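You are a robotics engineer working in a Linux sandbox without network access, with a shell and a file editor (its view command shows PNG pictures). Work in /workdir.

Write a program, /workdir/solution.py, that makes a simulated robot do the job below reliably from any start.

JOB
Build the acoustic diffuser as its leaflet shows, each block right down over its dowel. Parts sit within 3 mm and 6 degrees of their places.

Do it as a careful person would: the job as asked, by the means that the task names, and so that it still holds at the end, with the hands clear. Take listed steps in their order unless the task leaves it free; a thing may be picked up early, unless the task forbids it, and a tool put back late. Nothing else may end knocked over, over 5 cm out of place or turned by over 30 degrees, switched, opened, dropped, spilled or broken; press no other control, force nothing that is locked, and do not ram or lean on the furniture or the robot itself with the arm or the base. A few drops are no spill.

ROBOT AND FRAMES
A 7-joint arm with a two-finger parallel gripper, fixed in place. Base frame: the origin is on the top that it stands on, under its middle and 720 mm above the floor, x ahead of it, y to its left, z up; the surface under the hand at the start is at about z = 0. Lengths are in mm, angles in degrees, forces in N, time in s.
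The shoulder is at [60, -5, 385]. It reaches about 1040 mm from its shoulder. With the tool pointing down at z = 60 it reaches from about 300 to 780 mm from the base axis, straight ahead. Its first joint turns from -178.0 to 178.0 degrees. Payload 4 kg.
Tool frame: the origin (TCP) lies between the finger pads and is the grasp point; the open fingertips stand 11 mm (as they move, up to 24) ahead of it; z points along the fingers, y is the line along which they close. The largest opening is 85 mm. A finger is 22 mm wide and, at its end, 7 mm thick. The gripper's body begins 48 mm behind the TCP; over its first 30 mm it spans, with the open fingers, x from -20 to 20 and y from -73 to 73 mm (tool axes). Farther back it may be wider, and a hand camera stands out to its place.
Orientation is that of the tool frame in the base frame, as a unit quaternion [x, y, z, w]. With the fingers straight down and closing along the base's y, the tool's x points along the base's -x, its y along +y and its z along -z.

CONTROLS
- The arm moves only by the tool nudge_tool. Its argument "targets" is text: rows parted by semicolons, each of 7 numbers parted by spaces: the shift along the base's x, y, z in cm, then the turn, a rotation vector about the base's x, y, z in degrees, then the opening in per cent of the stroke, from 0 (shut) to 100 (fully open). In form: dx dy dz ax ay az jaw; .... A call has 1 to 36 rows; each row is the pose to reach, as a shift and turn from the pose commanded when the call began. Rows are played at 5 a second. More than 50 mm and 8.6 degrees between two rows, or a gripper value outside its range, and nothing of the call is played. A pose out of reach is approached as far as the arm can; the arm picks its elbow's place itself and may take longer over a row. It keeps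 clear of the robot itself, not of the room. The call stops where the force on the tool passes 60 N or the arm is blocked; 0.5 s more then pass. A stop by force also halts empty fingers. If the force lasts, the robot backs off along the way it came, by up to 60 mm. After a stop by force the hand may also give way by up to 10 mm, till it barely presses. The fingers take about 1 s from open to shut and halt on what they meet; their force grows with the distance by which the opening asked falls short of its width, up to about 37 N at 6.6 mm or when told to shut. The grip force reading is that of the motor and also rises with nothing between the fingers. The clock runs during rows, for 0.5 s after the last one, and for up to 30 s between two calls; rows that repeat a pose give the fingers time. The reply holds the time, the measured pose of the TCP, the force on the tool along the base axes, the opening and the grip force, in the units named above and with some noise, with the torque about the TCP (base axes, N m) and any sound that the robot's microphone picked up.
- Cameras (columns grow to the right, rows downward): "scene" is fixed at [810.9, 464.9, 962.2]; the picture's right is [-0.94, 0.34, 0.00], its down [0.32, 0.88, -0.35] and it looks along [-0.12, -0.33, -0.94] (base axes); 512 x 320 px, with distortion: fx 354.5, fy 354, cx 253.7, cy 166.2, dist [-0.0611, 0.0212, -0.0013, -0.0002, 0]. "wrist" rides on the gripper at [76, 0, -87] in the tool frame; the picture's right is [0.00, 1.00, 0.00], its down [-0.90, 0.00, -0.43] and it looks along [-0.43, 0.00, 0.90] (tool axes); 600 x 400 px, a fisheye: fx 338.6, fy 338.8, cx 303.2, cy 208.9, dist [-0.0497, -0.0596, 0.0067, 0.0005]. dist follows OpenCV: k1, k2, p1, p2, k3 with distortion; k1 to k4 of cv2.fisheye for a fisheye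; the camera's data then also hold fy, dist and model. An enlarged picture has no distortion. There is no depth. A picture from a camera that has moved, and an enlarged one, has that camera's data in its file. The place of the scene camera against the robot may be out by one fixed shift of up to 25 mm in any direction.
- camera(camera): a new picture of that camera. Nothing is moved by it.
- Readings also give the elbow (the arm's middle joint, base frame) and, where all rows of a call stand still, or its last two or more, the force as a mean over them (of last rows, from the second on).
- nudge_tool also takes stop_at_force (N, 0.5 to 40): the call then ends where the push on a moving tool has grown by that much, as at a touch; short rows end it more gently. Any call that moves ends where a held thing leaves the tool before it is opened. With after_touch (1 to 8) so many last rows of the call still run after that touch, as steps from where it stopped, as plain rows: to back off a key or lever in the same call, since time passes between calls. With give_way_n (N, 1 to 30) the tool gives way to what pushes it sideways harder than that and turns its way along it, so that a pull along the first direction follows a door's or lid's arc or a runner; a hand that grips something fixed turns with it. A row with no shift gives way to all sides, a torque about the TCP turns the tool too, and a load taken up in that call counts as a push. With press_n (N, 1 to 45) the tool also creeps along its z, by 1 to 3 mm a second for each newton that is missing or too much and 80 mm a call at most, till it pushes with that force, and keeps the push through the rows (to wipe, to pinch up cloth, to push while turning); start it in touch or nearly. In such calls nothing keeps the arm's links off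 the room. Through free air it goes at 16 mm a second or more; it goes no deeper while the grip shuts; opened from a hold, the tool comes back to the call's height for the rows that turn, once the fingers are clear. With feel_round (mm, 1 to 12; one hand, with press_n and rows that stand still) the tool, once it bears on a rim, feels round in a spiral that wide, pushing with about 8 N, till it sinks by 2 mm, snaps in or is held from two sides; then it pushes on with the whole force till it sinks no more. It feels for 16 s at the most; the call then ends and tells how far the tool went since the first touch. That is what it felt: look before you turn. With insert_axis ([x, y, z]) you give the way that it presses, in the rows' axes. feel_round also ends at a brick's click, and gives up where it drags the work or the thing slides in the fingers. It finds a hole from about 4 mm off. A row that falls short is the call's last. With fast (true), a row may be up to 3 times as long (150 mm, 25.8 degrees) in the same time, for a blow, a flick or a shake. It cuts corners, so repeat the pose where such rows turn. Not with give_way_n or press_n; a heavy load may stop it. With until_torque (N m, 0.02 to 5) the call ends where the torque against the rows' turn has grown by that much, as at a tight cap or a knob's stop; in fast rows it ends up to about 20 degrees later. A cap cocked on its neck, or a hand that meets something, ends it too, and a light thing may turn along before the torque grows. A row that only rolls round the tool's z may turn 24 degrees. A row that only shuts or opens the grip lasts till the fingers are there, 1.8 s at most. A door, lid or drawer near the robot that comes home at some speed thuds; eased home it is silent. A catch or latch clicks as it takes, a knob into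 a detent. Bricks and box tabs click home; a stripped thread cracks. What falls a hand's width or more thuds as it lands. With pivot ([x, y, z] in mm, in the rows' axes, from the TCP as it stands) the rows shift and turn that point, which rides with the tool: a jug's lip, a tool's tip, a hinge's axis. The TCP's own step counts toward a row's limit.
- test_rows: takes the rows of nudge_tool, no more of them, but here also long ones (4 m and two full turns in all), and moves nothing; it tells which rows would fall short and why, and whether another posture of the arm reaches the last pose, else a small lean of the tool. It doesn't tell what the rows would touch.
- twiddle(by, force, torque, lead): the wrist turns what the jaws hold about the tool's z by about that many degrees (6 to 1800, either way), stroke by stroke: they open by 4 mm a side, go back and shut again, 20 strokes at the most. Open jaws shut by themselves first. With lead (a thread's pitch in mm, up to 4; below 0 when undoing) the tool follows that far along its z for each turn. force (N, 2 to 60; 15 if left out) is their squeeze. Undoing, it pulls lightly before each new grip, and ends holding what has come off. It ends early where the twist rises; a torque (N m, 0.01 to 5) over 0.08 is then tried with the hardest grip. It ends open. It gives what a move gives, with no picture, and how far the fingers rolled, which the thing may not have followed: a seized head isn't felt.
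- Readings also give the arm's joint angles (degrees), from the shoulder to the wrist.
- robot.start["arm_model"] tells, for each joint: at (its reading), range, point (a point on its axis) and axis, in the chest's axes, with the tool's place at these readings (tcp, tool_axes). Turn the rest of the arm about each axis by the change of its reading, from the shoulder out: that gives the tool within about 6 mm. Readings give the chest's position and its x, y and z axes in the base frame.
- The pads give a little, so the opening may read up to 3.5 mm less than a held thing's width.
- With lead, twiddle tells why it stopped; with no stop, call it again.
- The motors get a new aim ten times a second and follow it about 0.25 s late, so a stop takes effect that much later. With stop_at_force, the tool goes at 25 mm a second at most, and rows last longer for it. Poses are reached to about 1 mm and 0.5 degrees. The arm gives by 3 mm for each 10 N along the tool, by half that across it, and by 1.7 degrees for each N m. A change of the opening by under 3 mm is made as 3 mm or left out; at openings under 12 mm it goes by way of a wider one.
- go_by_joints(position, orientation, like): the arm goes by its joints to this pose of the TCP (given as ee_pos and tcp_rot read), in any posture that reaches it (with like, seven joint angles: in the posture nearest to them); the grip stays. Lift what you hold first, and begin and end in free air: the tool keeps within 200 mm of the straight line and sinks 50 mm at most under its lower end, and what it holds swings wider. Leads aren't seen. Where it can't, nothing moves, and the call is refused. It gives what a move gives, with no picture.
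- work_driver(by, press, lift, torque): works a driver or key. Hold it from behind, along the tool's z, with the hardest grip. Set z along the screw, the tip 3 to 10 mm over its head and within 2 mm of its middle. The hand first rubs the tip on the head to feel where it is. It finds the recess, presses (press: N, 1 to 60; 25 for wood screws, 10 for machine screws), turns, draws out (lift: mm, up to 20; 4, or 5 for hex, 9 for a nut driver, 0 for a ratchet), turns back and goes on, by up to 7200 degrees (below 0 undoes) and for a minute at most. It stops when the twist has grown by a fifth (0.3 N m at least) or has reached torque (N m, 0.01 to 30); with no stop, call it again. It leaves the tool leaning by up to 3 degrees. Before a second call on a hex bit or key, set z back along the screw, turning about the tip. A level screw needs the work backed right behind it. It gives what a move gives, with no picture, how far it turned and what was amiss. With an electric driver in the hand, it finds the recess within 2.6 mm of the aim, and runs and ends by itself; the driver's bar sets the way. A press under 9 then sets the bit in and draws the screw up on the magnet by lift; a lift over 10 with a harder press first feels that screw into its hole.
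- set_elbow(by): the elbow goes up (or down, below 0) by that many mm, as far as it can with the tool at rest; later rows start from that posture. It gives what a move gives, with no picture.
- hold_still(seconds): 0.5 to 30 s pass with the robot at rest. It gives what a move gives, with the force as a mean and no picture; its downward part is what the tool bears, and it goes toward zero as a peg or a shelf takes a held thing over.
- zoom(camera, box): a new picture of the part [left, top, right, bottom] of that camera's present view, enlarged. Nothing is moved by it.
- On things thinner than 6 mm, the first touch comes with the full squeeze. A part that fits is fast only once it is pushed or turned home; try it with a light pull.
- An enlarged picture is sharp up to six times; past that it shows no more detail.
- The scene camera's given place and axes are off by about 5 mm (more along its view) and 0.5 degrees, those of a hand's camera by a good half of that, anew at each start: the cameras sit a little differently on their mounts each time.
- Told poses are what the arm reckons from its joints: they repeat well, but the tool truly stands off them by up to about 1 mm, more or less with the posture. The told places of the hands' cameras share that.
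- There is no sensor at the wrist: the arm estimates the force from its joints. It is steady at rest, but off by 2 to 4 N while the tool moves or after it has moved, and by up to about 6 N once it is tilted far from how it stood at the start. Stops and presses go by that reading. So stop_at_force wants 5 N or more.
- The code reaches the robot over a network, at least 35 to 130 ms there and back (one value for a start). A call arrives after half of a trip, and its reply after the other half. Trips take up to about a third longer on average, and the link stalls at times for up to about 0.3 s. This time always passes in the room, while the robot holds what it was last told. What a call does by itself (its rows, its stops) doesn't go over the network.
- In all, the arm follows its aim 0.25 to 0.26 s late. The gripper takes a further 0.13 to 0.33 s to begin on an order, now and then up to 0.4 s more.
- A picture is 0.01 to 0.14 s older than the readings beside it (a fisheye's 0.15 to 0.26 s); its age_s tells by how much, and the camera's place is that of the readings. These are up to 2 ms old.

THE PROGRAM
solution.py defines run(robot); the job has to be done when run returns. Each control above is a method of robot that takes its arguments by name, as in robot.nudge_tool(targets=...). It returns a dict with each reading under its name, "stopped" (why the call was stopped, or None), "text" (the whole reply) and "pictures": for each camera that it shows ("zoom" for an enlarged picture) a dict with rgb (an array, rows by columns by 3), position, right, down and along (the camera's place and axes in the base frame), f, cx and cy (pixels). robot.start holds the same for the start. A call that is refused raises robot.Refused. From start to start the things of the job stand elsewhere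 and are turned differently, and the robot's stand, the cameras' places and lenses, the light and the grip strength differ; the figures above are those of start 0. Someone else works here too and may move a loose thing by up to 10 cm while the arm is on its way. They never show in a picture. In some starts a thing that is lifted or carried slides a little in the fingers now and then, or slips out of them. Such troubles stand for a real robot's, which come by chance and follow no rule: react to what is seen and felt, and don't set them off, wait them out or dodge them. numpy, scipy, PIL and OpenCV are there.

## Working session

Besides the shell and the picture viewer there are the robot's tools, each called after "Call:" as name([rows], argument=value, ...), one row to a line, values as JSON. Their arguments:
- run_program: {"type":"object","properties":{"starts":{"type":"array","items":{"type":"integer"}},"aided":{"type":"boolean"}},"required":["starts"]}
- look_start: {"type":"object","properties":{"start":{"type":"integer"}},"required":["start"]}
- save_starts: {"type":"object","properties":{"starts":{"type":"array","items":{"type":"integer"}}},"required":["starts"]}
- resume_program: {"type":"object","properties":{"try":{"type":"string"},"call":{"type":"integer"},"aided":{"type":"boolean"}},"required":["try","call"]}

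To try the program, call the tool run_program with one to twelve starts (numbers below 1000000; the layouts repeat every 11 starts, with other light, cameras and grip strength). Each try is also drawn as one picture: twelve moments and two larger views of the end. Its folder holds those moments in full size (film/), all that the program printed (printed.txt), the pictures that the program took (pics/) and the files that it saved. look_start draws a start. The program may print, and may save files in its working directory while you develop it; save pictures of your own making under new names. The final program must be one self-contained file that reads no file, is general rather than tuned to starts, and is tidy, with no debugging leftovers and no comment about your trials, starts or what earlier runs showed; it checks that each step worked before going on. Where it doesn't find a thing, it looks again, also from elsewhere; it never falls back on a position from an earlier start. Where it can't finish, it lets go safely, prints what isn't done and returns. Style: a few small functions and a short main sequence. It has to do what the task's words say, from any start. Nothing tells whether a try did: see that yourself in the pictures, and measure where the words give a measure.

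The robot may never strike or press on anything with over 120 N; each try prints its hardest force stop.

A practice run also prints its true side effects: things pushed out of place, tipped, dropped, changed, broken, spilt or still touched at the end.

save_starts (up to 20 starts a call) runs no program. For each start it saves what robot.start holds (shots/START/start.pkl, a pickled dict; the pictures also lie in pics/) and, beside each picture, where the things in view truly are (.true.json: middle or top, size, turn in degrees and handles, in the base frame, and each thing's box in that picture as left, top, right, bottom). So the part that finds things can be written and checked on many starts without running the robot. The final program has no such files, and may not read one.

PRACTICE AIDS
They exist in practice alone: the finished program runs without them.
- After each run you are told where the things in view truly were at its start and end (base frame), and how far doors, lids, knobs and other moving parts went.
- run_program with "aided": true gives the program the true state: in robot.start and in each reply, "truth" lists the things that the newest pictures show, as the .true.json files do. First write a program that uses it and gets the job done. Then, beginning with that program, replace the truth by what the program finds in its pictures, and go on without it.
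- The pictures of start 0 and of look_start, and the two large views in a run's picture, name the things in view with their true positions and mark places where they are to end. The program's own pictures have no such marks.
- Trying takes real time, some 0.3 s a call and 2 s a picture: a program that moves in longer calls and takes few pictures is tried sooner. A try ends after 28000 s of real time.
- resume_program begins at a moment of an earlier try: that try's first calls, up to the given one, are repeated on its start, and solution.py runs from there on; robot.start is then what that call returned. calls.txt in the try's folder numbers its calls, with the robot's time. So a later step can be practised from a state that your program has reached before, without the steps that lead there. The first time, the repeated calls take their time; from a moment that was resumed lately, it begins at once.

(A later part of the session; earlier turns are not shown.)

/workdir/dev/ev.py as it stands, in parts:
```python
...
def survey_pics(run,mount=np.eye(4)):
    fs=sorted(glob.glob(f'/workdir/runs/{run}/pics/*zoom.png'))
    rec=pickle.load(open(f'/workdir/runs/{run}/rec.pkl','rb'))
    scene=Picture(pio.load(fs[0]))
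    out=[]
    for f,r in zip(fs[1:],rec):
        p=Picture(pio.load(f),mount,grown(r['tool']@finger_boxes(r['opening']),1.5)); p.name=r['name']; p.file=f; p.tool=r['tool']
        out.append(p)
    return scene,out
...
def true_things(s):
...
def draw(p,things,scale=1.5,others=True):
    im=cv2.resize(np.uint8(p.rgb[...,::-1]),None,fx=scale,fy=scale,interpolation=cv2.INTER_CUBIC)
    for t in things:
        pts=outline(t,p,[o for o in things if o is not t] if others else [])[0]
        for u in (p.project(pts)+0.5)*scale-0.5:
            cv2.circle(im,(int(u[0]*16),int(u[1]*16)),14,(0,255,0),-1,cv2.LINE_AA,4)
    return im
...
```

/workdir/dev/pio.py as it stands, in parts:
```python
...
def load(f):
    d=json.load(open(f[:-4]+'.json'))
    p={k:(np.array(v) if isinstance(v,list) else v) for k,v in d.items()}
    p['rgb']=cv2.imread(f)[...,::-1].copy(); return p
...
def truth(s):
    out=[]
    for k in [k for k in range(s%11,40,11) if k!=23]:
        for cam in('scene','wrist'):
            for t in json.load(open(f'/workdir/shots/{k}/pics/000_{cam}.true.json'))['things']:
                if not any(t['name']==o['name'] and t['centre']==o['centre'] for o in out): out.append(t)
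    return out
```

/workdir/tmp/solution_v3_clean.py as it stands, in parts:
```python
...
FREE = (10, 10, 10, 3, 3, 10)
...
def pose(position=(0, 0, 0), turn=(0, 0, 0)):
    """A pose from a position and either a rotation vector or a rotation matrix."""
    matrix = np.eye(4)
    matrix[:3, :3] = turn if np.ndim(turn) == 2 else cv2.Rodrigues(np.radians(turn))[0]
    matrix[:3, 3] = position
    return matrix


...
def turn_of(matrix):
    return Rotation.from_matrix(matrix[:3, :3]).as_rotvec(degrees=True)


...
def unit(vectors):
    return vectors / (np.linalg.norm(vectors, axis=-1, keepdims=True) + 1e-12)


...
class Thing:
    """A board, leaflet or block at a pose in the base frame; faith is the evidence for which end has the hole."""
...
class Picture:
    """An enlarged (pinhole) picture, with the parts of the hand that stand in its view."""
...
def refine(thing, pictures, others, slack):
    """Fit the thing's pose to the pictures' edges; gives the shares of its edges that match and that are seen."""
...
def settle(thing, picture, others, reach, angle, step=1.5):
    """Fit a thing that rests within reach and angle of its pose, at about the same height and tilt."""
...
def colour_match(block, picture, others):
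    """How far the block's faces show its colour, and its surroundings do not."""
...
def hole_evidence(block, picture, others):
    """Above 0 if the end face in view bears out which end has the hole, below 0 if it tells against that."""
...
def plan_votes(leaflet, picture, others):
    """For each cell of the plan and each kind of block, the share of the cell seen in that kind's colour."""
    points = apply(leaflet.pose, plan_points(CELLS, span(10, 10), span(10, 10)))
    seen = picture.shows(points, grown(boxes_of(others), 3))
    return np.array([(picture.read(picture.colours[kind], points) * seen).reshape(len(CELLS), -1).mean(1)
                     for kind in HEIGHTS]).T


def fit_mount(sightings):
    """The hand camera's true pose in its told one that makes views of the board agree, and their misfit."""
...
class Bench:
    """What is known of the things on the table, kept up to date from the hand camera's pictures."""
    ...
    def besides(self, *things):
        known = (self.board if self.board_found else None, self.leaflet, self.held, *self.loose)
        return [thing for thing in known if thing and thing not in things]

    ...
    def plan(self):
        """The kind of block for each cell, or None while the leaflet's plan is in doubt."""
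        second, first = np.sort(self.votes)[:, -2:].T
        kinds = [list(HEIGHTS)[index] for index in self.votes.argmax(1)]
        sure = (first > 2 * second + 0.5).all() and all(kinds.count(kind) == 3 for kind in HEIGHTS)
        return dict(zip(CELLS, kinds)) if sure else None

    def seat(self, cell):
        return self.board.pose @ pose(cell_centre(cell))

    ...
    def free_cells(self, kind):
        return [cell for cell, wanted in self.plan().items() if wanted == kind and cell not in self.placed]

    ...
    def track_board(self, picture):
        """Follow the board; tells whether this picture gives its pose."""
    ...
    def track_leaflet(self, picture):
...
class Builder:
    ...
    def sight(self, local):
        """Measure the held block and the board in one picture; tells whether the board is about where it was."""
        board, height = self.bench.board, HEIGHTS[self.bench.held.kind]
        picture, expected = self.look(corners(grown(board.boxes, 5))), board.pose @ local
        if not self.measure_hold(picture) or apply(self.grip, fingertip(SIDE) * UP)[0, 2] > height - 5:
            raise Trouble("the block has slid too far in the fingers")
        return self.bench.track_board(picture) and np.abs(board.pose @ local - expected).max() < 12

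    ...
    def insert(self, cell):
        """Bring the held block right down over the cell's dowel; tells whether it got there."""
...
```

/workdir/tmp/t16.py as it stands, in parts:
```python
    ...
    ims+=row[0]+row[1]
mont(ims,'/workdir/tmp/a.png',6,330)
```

Call:
run_program(starts=[100,107,102], aided=true)

```text
start 100: the program ran to its end; ended at 423 s after 264 calls; force stops 0; side effects: none; picture: runs/019_start100/film.png
truly, at the start (base frame, mm): diffuser board middle [649.0, 157.0, 17.0], turned 46.0 degrees; short diffuser block middle [804.0, 203.0, 15.0], turned -31.0 degrees; short diffuser block middle [686.0, 318.0, 15.0], turned 164.0 degrees; short diffuser block middle [856.0, 74.0, 15.0], turned 173.0 degrees; low diffuser block middle [528.0, 228.0, 28.0], turned 175.0 degrees; low diffuser block middle [750.0, 38.0, 28.0], turned -47.0 degrees; low diffuser block middle [457.0, 318.0, 28.0], turned 99.0 degrees; medium diffuser block middle [508.0, 89.0, 40.0], turned 127.0 degrees; medium diffuser block middle [793.0, -60.0, 40.0], turned -95.0 degrees; medium diffuser block middle [397.0, 272.0, 40.0], turned 11.0 degrees; tall diffuser block middle [685.0, -21.0, 53.0], turned 168.0 degrees; tall diffuser block middle [343.0, 104.0, 53.0], turned -87.0 degrees; tall diffuser block middle [712.0, -127.0, 53.0], turned 120.0 degrees; white jumper plug middle [420.0, 428.0, 7.0], turned 135.0 degrees; white jumper plug middle [445.0, 403.0, 7.0], turned 135.0 degrees; red jumper plug middle [387.0, 461.0, 7.0], turned 135.0 degrees
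truly, at the end (base frame, mm): diffuser board middle [649.0, 157.0, 17.0], turned 46.0 degrees; short diffuser block middle [630.0, 94.0, 35.0], turned -44.0 degrees; short diffuser block middle [684.0, 205.0, 35.0], turned 46.0 degrees; short diffuser block middle [601.0, 176.0, 35.0], turned -134.0 degrees; low diffuser block middle [629.0, 149.0, 48.0], turned 136.0 degrees; low diffuser block middle [656.0, 232.0, 48.0], turned -134.0 degrees; low diffuser block middle [685.0, 149.0, 48.0], turned 46.0 degrees; medium diffuser block middle [574.0, 148.0, 60.0], turned -134.0 degrees; medium diffuser block middle [657.0, 122.0, 60.0], turned -44.0 degrees; medium diffuser block middle [657.0, 177.0, 60.0], turned 46.0 degrees; tall diffuser block middle [712.0, 177.0, 73.0], turned -134.0 degrees; tall diffuser block middle [629.0, 204.0, 73.0], turned 136.0 degrees; tall diffuser block middle [602.0, 121.0, 73.0], turned 46.0 degrees; diffuser leaflet middle [485.0, -122.0, 133.0], turned 136.0 degrees

start 107: the program ran to its end; ended at 425 s after 256 calls; force stops 0; side effects: none; picture: runs/019_start107/film.png
truly, at the start (base frame, mm): diffuser board middle [679.0, 166.0, 17.0], turned 45.0 degrees; short diffuser block middle [847.0, 81.0, 15.0], turned 144.0 degrees; short diffuser block middle [703.0, 334.0, 15.0], turned -167.0 degrees; short diffuser block middle [833.0, -28.0, 15.0], turned 100.0 degrees; low diffuser block middle [605.0, 418.0, 28.0], turned 70.0 degrees; low diffuser block middle [729.0, 19.0, 28.0], turned -121.0 degrees; low diffuser block middle [537.0, 376.0, 28.0], turned 156.0 degrees; medium diffuser block middle [479.0, 112.0, 40.0], turned 158.0 degrees; medium diffuser block middle [749.0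, -59.0, 40.0], turned 123.0 degrees; medium diffuser block middle [519.0, 258.0, 40.0], turned 120.0 degrees; tall diffuser block middle [639.0, -43.0, 53.0], turned 155.0 degrees; tall diffuser block middle [366.0, 198.0, 53.0], turned 162.0 degrees; tall diffuser block middle [721.0, -121.0, 53.0], turned 136.0 degrees; diffuser leaflet middle [423.0, -59.0, 133.0], turned 136.0 degrees
truly, at the end (base frame, mm): diffuser board middle [679.0, 166.0, 17.0], turned 45.0 degrees; short diffuser block middle [660.0, 103.0, 35.0], turned -45.0 degrees; short diffuser block middle [715.0, 213.0, 35.0], turned 135.0 degrees; short diffuser block middle [632.0, 186.0, 35.0], turned 45.0 degrees; low diffuser block middle [660.0, 158.0, 48.0], turned -45.0 degrees; low diffuser block middle [687.0, 241.0, 48.0], turned 45.0 degrees; low diffuser block middle [715.0, 158.0, 48.0], turned 135.0 degrees; medium diffuser block middle [687.0, 186.0, 60.0], turned -135.0 degrees; medium diffuser block middle [687.0, 131.0, 60.0], turned 135.0 degrees; medium diffuser block middle [605.0, 158.0, 60.0], turned 135.0 degrees; tall diffuser block middle [632.0, 130.0, 73.0], turned 135.0 degrees; tall diffuser block middle [742.0, 186.0, 73.0], turned 135.0 degrees; tall diffuser block middle [659.0, 213.0, 73.0], turned -45.0 degrees; diffuser leaflet middle [423.0, -59.0, 133.0], turned 136.0 degrees

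start 102: the program ran to its end; ended at 431 s after 271 calls; force stops 0; side effects: none; picture: runs/019_start102/film.png
truly, at the start (base frame, mm): diffuser board middle [637.0, 147.0, 17.0], turned 134.0 degrees; short diffuser block middle [764.0, 202.0, 15.0], turned 156.0 degrees; short diffuser block middle [733.0, 293.0, 15.0], turned -34.0 degrees; short diffuser block middle [841.0, 121.0, 15.0], turned 163.0 degrees; low diffuser block middle [747.0, 429.0, 28.0], turned 126.0 degrees; low diffuser block middle [734.0, 30.0, 28.0], turned 89.0 degrees; low diffuser block middle [455.0, 204.0, 28.0], turned 158.0 degrees; medium diffuser block middle [542.0, 284.0, 40.0], turned 137.0 degrees; medium diffuser block middle [786.0, -25.0, 40.0], turned 142.0 degrees; medium diffuser block middle [506.0, 239.0, 40.0], turned 138.0 degrees; tall diffuser block middle [673.0, -18.0, 53.0], turned 166.0 degrees; tall diffuser block middle [389.0, 275.0, 53.0], turned 116.0 degrees; tall diffuser block middle [725.0, -87.0, 53.0], turned 124.0 degrees; red jumper plug middle [362.0, 486.0, 7.0], turned 135.0 degrees; red jumper lead middle [293.0, 392.0, 3.0]; red jumper plug middle [387.0, 461.0, 7.0], turned 135.0 degrees
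truly, at the end (base frame, mm): diffuser board middle [637.0, 147.0, 17.0], turned 134.0 degrees; short diffuser block middle [700.0, 128.0, 35.0], turned 134.0 degrees; short diffuser block middle [590.0, 184.0, 35.0], turned -46.0 degrees; short diffuser block middle [617.0, 101.0, 35.0], turned -136.0 degrees; low diffuser block middle [562.0, 157.0, 48.0], turned 134.0 degrees; low diffuser block middle [645.0, 183.0, 48.0], turned 135.0 degrees; low diffuser block middle [645.0, 128.0, 48.0], turned 134.0 degrees; medium diffuser block middle [644.0, 73.0, 60.0], turned 44.0 degrees; medium diffuser block middle [673.0, 155.0, 60.0], turned 135.0 degrees; medium diffuser block middle [617.0, 156.0, 60.0], turned 134.0 degrees; tall diffuser block middle [590.0, 129.0, 73.0], turned -136.0 degrees; tall diffuser block middle [618.0, 211.0, 73.0], turned 135.0 degrees; tall diffuser block middle [672.0, 100.0, 73.0], turned 134.0 degrees; diffuser leaflet middle [466.0, -40.0, 133.0], turned 137.0 degrees
```

```bash
cd /workdir && ls runs/018_start107/pics | grep zoom.png | wc -l; ls runs/018_start107/pics | head -12; grep -n "go_by" runs/018_start10[027]/calls.txt; python3 - <<'E'
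import sys; sys.path.insert(0,'dev')
import pio
for s in (1,12,23,34):
    try: print(s,[(t['centre'],t['yaw']) for t in pio.truth(s) if 'leaflet' in t['name']])
    except Exception as e: print(s,e)
E
cat > dev/sheet.py <<'E'
import sys,glob,cv2,numpy as np,os
run,a,b=sys.argv[1],int(sys.argv[2]),int(sys.argv[3]); step=int(sys.argv[4]) if len(sys.argv)>4 else 1
calls=[l.split() for l in open(f'/workdir/runs/{run}/calls.txt') if l.split()[-1]=='zoom']
fs=sorted(glob.glob(f'/workdir/runs/{run}/pics/*zoom.png'))
sel=[(c,f) for c,f in zip(calls,fs) if a<=int(c[0])<=b][::step]
S=230; cols=7; tiles=[]
for c,f in sel:
    im=cv2.imread(f); k=S/max(im.shape[:2]); im=cv2.resize(im,None,fx=k,fy=k,interpolation=cv2.INTER_AREA)
    t=np.zeros((S,S,3),np.uint8); t[:im.shape[0],:im.shape[1]]=im[:S,:S]
    cv2.putText(t,f'{c[0]} {float(c[1]):.0f}s',(3,15),0,0.5,(0,255,255),1,cv2.LINE_AA); tiles.append(t)
tiles+= [np.zeros((S,S,3),np.uint8)]*(-len(tiles)%cols)
cv2.imwrite('/workdir/tmp/a.png',np.vstack([np.hstack(tiles[i:i+cols]) for i in range(0,len(tiles),cols)])); print(len(calls),len(fs),len(sel))
E
python3 dev/sheet.py 018_start107 52 140
```

```text
186
000_scene.json
000_scene.png
000_wrist.json
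000_wrist.png
001_zoom.json
001_zoom.png
006_zoom.json
006_zoom.png
007_zoom.json
007_zoom.png
009_zoom.json
009_zoom.png
runs/018_start100/calls.txt:214:214 429.0 s go_by_joints
runs/018_start100/calls.txt:257:257 545.6 s go_by_joints
runs/018_start100/calls.txt:335:335 758.5 s go_by_joints
runs/018_start100/calls.txt:379:379 838.7 s go_by_joints
runs/018_start102/calls.txt:248:248 475.1 s go_by_joints
runs/018_start107/calls.txt:67:67 140.7 s go_by_joints
runs/018_start107/calls.txt:88:88 231.7 s go_by_joints
runs/018_start107/calls.txt:107:107 296.4 s go_by_joints
runs/018_start107/calls.txt:263:263 714.1 s go_by_joints
1 [([485.0, -122.0, 133.0], 136.0)]
12 [([485.0, -122.0, 133.0], 136.0)]
23 [([485.0, -122.0, 133.0], 136.0)]
34 [([485.0, -122.0, 133.0], 136.0)]
186 186 35
```

View /workdir/tmp/a.png

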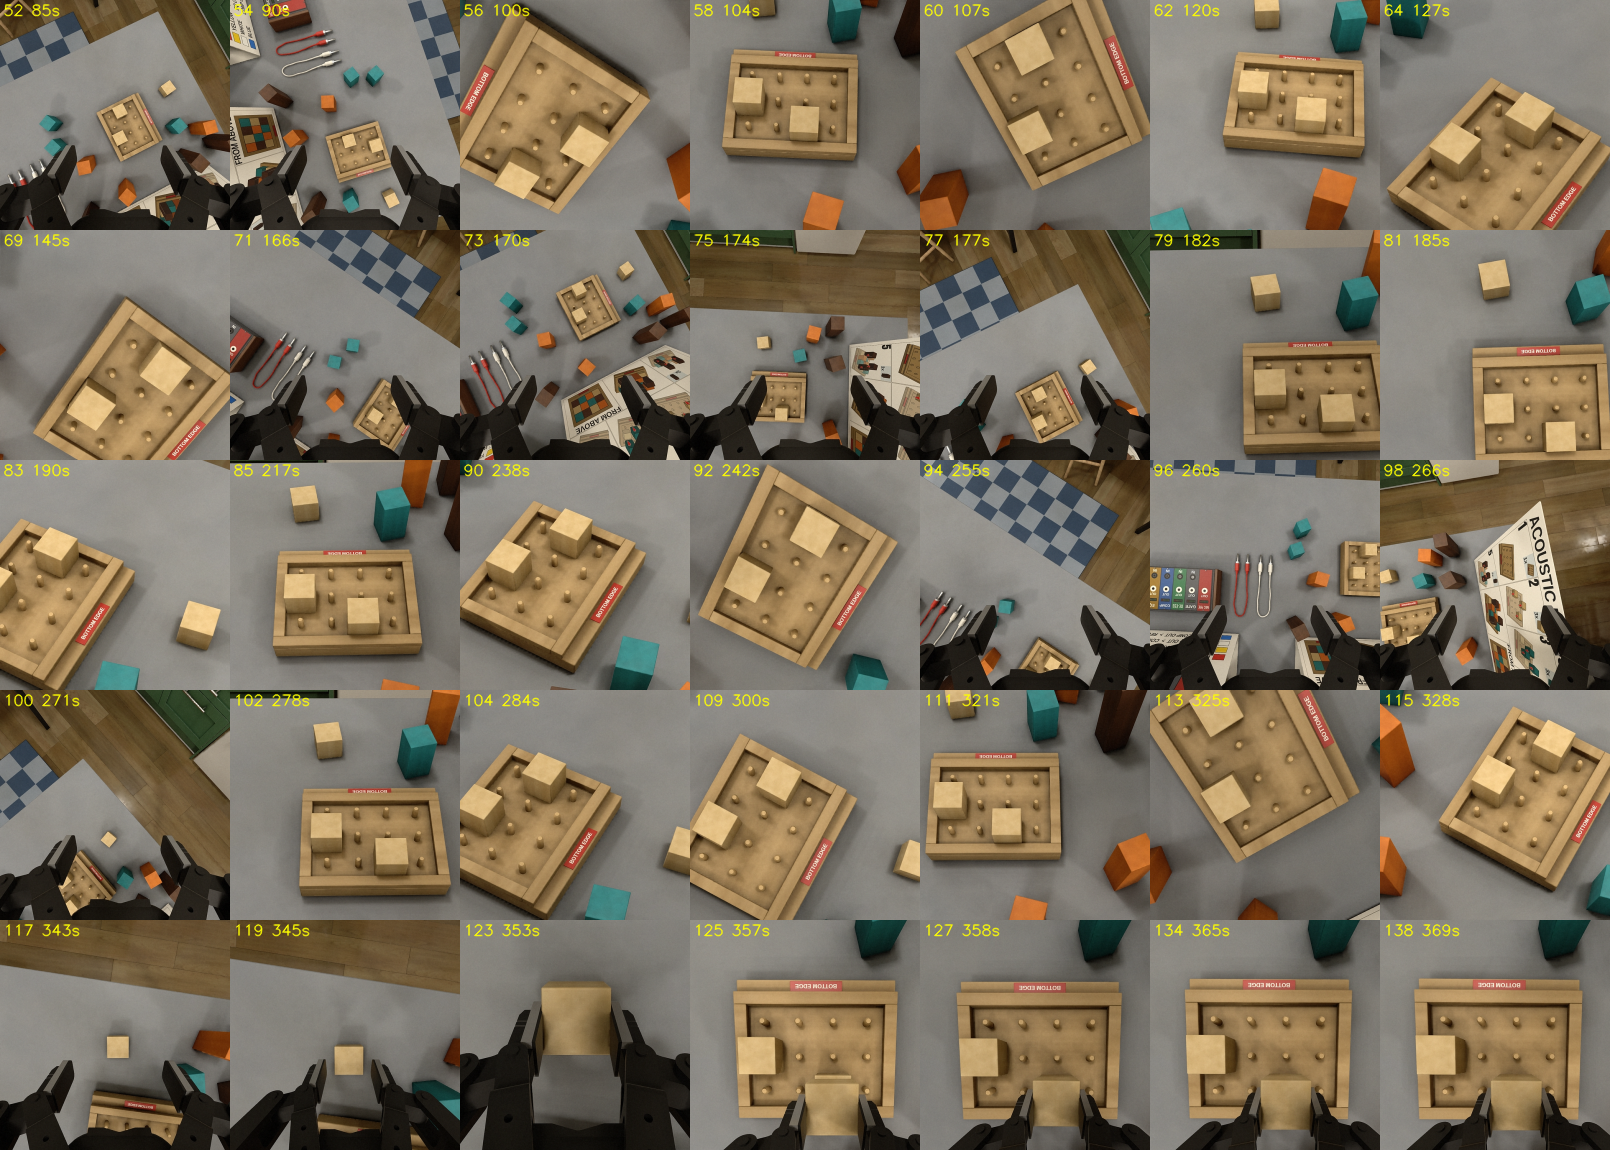

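```bash
cd /workdir && sed -n 30,54p runs/018_start107/calls.txt | tr '\n' ';'; ls runs/018_start107/pics | grep zoom.png | sed -n 8,24p | tr '\n' ' '; sed -i 's/S=230; cols=7/S=int(os.environ.get("S",230)); cols=1610\/\/S/' dev/sheet.py; S=400 python3 dev/sheet.py 018_start107 30 52; cat dev/pio.py
```

```text
30 52.8 s nudge_tool;31 52.9 s zoom;32 54.6 s nudge_tool;33 54.7 s zoom;34 56.1 s nudge_tool;35 59.7 s nudge_tool;36 61.6 s nudge_tool;37 61.7 s zoom;38 65.8 s nudge_tool;39 65.9 s zoom;40 67.1 s nudge_tool;41 67.2 s zoom;42 68.4 s nudge_tool;43 69.4 s nudge_tool;44 72.7 s nudge_tool;45 73.9 s nudge_tool;46 75.1 s nudge_tool;47 75.2 s zoom;48 77.1 s nudge_tool;49 80.1 s nudge_tool;50 80.2 s zoom;51 85.0 s nudge_tool;52 85.2 s zoom;53 90.2 s nudge_tool;54 90.3 s zoom;017_zoom.png 019_zoom.png 024_zoom.png 026_zoom.png 029_zoom.png 035_zoom.png 038_zoom.png 040_zoom.png 045_zoom.png 048_zoom.png 050_zoom.png 057_zoom.png 061_zoom.png 063_zoom.png 067_zoom.png 070_zoom.png 072_zoom.png 186 186 8
import json,cv2,numpy as np
def load(f):
    d=json.load(open(f[:-4]+'.json'))
    p={k:(np.array(v) if isinstance(v,list) else v) for k,v in d.items()}
    p['rgb']=cv2.imread(f)[...,::-1].copy(); return p
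def proj(p,X):
    d=X-p['position']; z=d@p['along']
    return np.stack([p['cx']+p['f']*(d@p['right'])/z,p['cy']+p['f']*(d@p['down'])/z],-1)
import pickle
def shot(s,cam):
    """start picture as a pinhole picture"""
    p=dict(pickle.load(open(f'/workdir/shots/{s}/start.pkl','rb'))['pictures'][cam])
    K=np.array([[p['f'],0,p['cx']],[0,p['fy'],p['cy']],[0,0,1]])
    if p['model']=='fisheye':
        N=np.array([[320,0,300],[0,320,300],[0,0,1.]]); m=cv2.fisheye.initUndistortRectifyMap(K,np.array(p['dist']),np.eye(3),N,(600,600),cv2.CV_32FC1)
    else:
        N=K.copy(); N[1,1]=N[0,0]; m=cv2.initUndistortRectifyMap(K,np.array(p['dist']),np.eye(3),N,p['rgb'].shape[1::-1],cv2.CV_32FC1)
    p['rgb']=cv2.remap(p['rgb'],*m,cv2.INTER_LINEAR); p['f'],p['cx'],p['cy']=N[0,0],N[0,2],N[1,2]
    return p
def truth(s):
    out=[]
    for k in [k for k in range(s%11,40,11) if k!=23]:
        for cam in('scene','wrist'):
            for t in json.load(open(f'/workdir/shots/{k}/pics/000_{cam}.true.json'))['things']:
                if not any(t['name']==o['name'] and t['centre']==o['centre'] for o in out): out.append(t)
    return out
```

View /workdir/tmp/a.png

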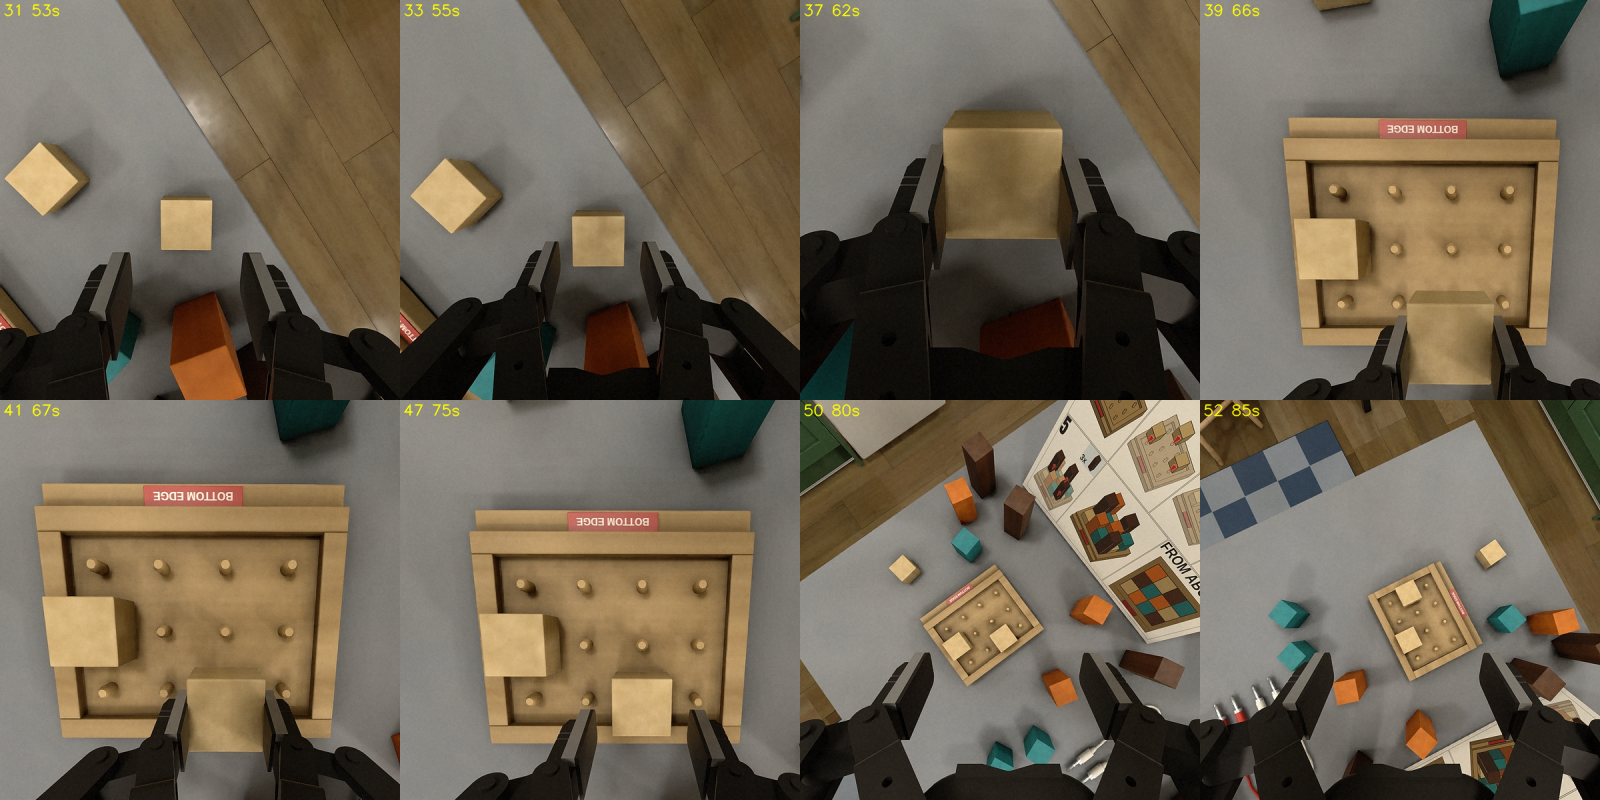

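```bash
cd /workdir && cat >> dev/ev.py <<'E'
def plain_run(run):
    """pictures of a try without a log, by call number, with the mount fitted"""
    calls=[int(l.split()[0]) for l in open(f'/workdir/runs/{run}/calls.txt') if l.split()[-1]=='zoom']
    fs=dict(zip(calls,sorted(glob.glob(f'/workdir/runs/{run}/pics/*zoom.png'))))
    s=int(run.split('start')[1]); T=true_things(s%11); tb=[t for t in T if t.kind=='board'][0]; sight=[]
    for n in (6,9,12):
        p=Picture(pio.load(fs[n])); b=Thing('board',tb.pose.copy()); settle(b,p,[],10,3,2.0); refine(b,[p],[],FREE); refine(b,[p],[],FREE); sight.append((p,b))
    M,res=fit_mount(sight)
    cam=pose((76,0,-87),np.column_stack([(0,1,0),unit(np.array([-.9,0,-.43])),unit(np.array([-.43,0,.9]))]))
    def pic(n,opening=85):
        d=pio.load(fs[n]); p=Picture(d,M); return p
    return fs,pic,T,M
E
cat > tmp/t19.py <<'E'
import sys; sys.path.insert(0,'dev')
from ev import *
fs,pic,T,M=plain_run('018_start107')
b=Bench([t for t in T if t.kind=='board'][0]); b.leaflet=[t for t in T if t.kind=='leaflet'][0]
for n in (5,8,11): b.votes+=plan_votes(b.leaflet,pic(n),[])
if not b.plan():
    b.leaflet=None
    for n in (5,8,11,50,54): b.track_leaflet(pic(n))
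print(b.plan())
p=pic(47); b.track_board(p); print(b.board.pose[:3,3])
for c in b.free_cells('short'):
    t=Thing('short',b.seat(c)); print(c,settle(t,p,b.besides(),5,6),colour_match(t,p,b.besides()),hole_evidence(t,p,b.besides()), np.r_[(np.linalg.inv(b.seat(c))@t.pose)[:3,3],turn_of(np.linalg.inv(b.seat(c))@t.pose)])
cv2.imwrite('tmp/a.png',draw(p,[b.board]+[Thing('short',b.seat(c)) for c in b.free_cells('short')],1.3))
E
python3 tmp/t19.py
```

```text
{(0, 0): 'short', (1, 0): 'medium', (2, 0): 'low', (3, 0): 'tall', (0, 1): 'tall', (1, 1): 'low', (2, 1): 'medium', (3, 1): 'short', (0, 2): 'medium', (1, 2): 'short', (2, 2): 'tall', (3, 2): 'low'}
[679.22 165.69   0.17]
(0, 0) (np.float64(0.3564356435643564), np.float64(0.7013888888888888)) 0.75 -1.2333898544311523 [-1.63  4.92 -1.61  0.25  0.13  0.07]
(3, 1) (np.float64(0.9739130434782609), np.float64(1.0)) 0.75 0.8019874136104428 [ 0.34 -0.45  0.08 -0.44 -0.39 -0.71]
(1, 2) (np.float64(0.6041666666666666), np.float64(0.8347826086956521)) 0.75 0.9022322389016557 [ 0.18  5.09 -0.77  0.06 -0.01  0.01]
```

View /workdir/tmp/a.png

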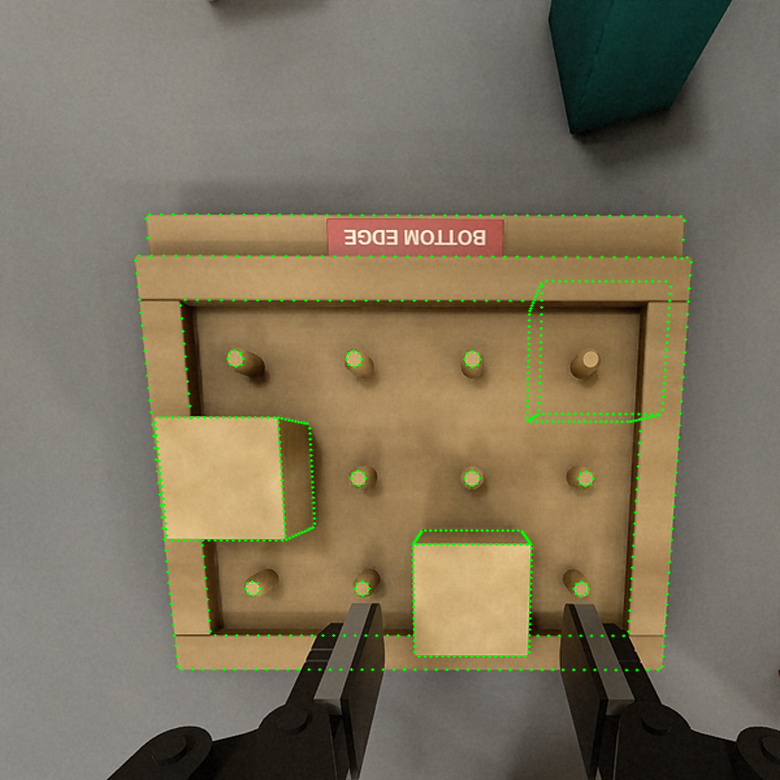

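```bash
cd /workdir && python3 dev/sheet.py 018_start107 140 330 2 && cp tmp/a.png tmp/b.png && python3 dev/sheet.py 018_start100 150 400 3
```

```text
186 186 38
171 171 29
```

View /workdir/tmp/b.png

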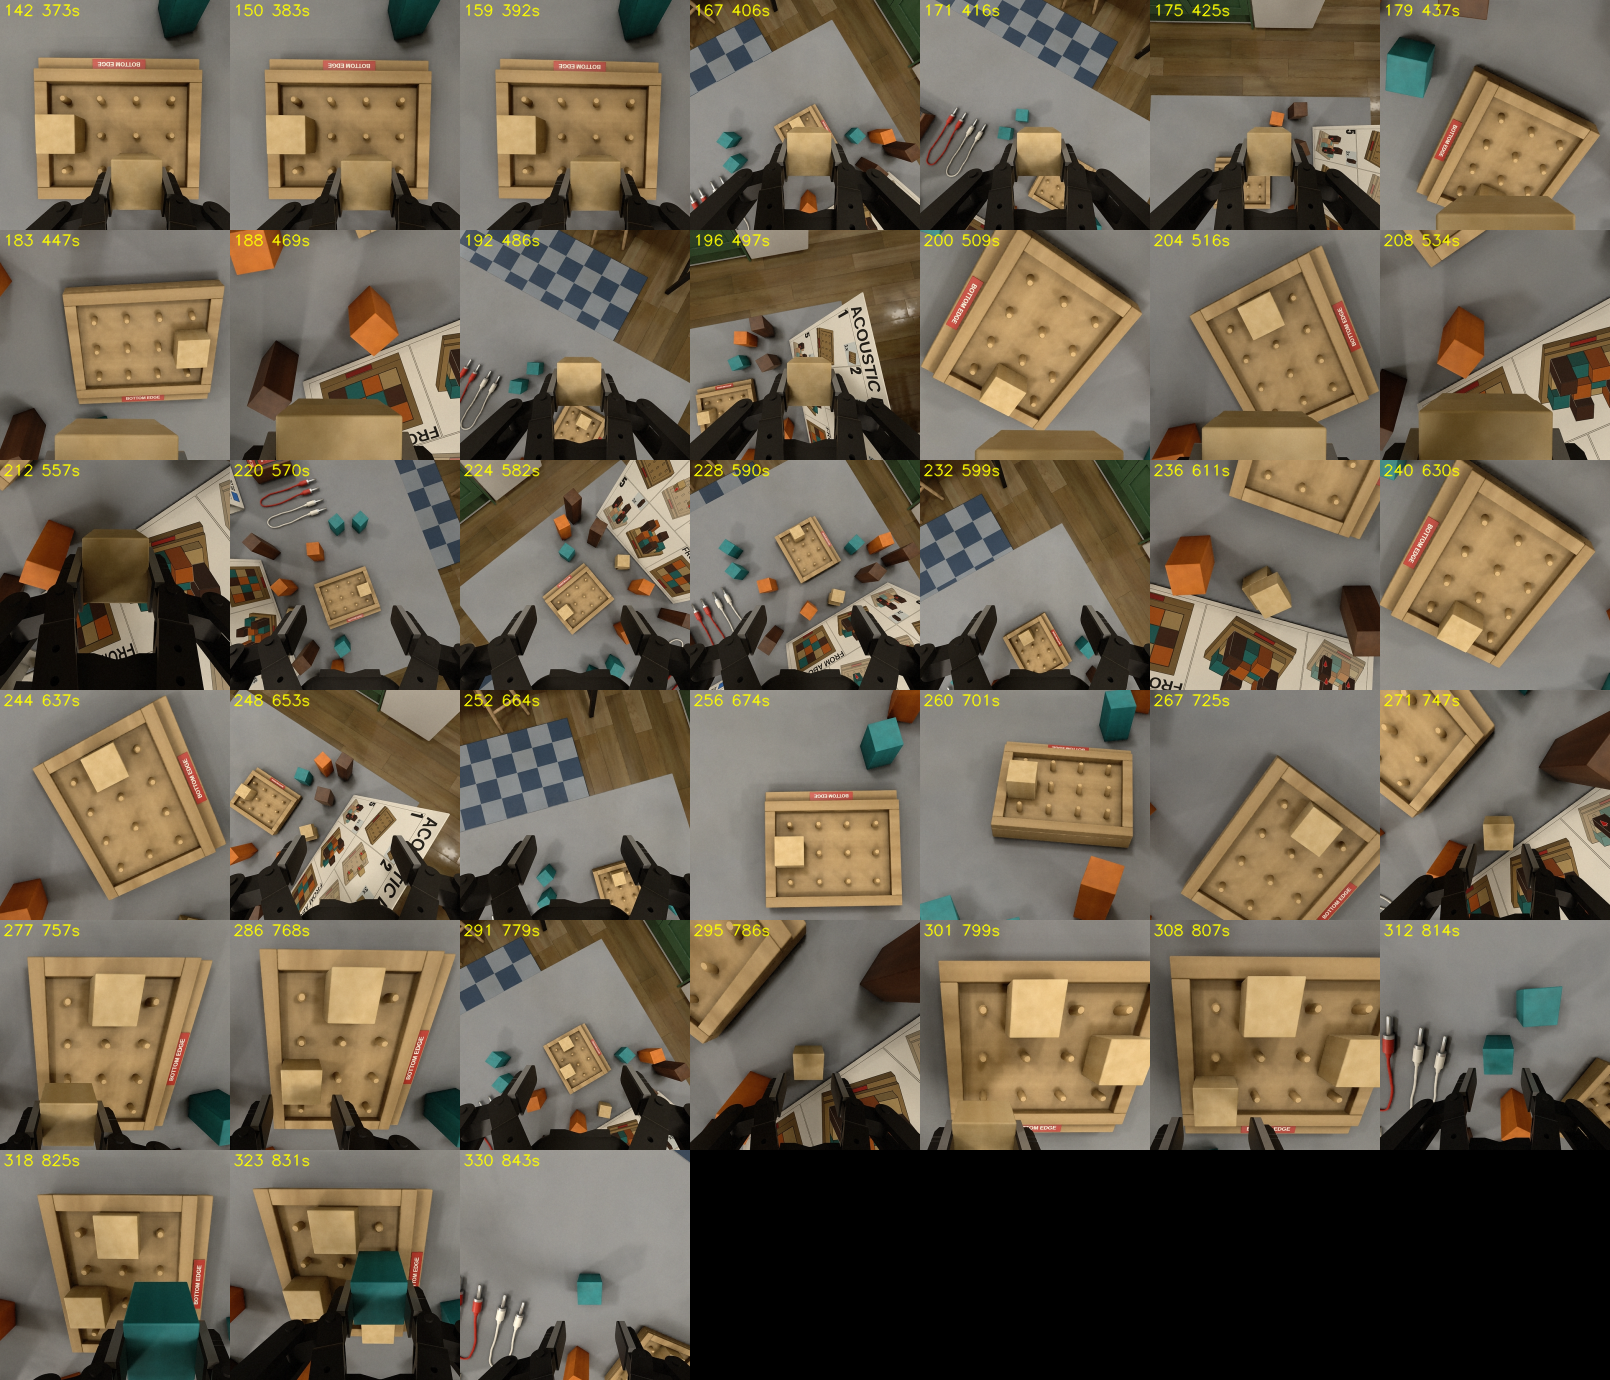

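View /workdir/tmp/a.png

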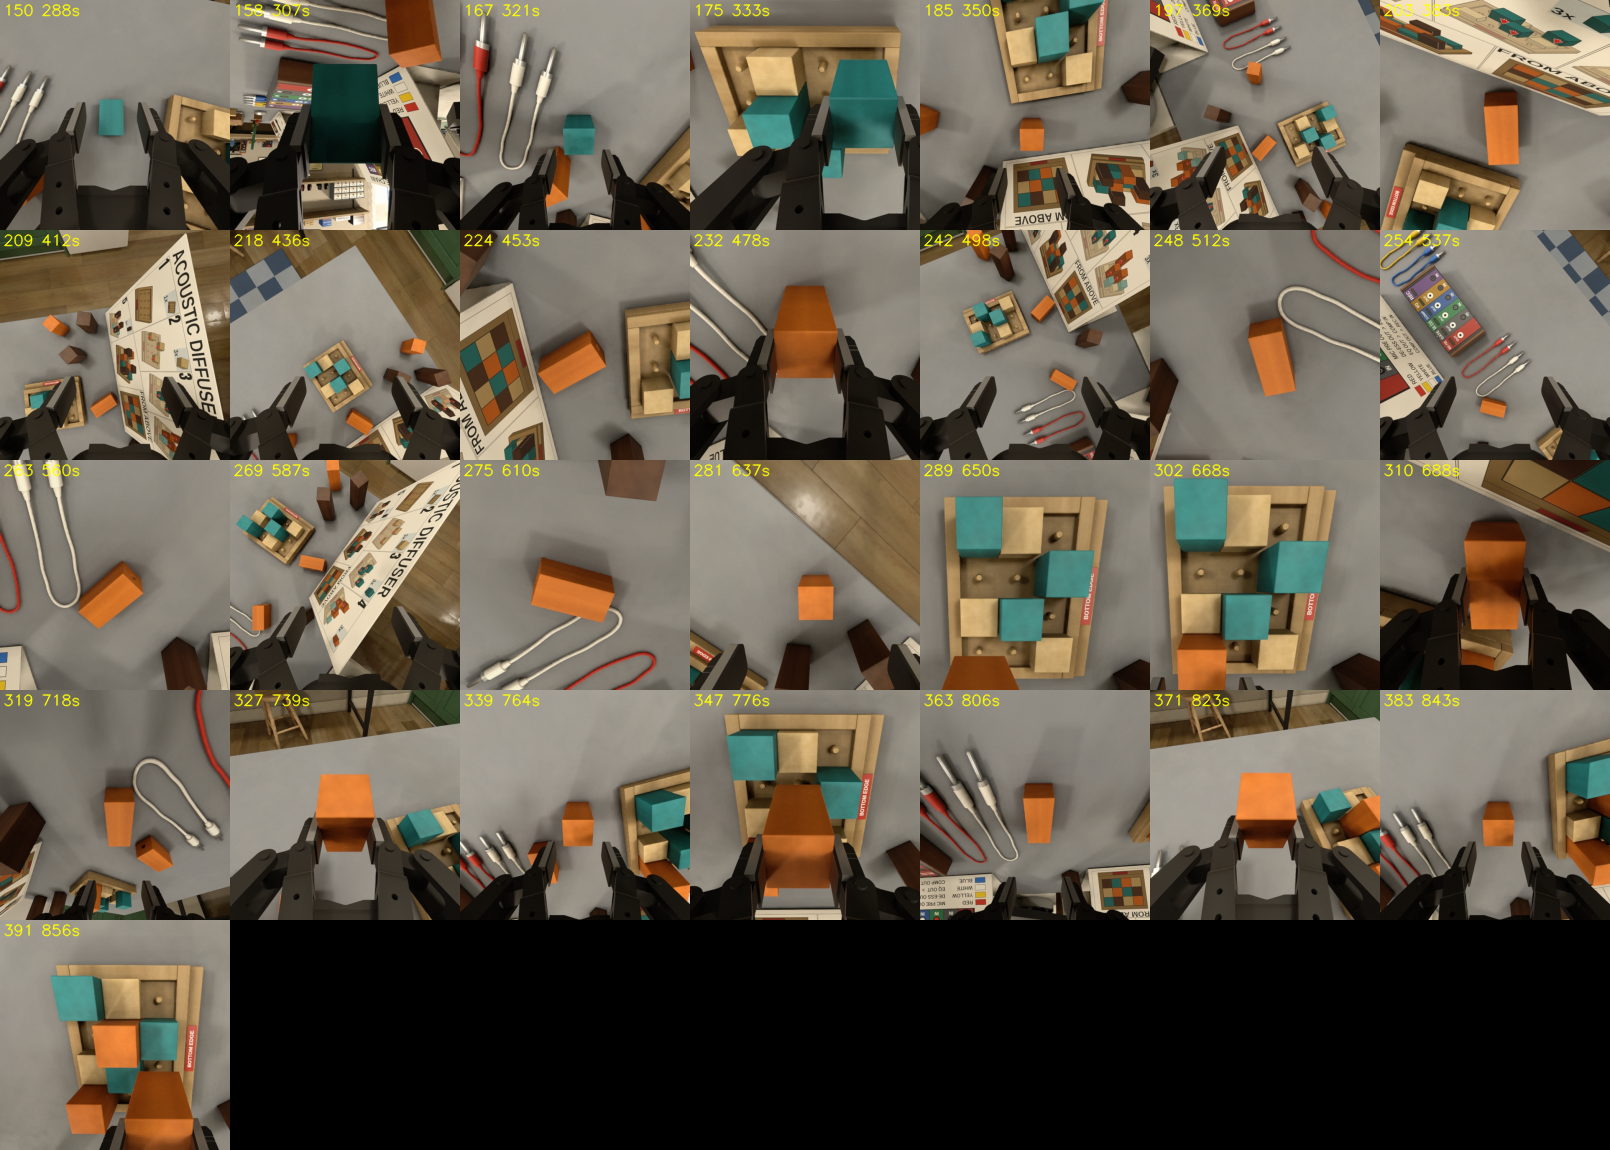

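```bash
cd /workdir && python3 dev/sheet.py 018_start100 183 281 1; cat > tmp/t20.py <<'E'
import sys; sys.path.insert(0,'dev')
from ev import *
fs,pic,T,M=plain_run('018_start100')
print([n for n in fs if 183<n<281])
print(M[:3,3],turn_of(M))
E
python3 tmp/t20.py
```

```text
171 171 41
[185, 187, 191, 197, 199, 201, 203, 205, 207, 209, 211, 216, 218, 220, 222, 224, 226, 228, 232, 238, 240, 242, 244, 246, 248, 250, 252, 254, 259, 261, 263, 265, 267, 269, 271, 273, 275, 277, 279]
[-0.66 -2.34  0.42] [-0.22  0.04 -0.03]
```

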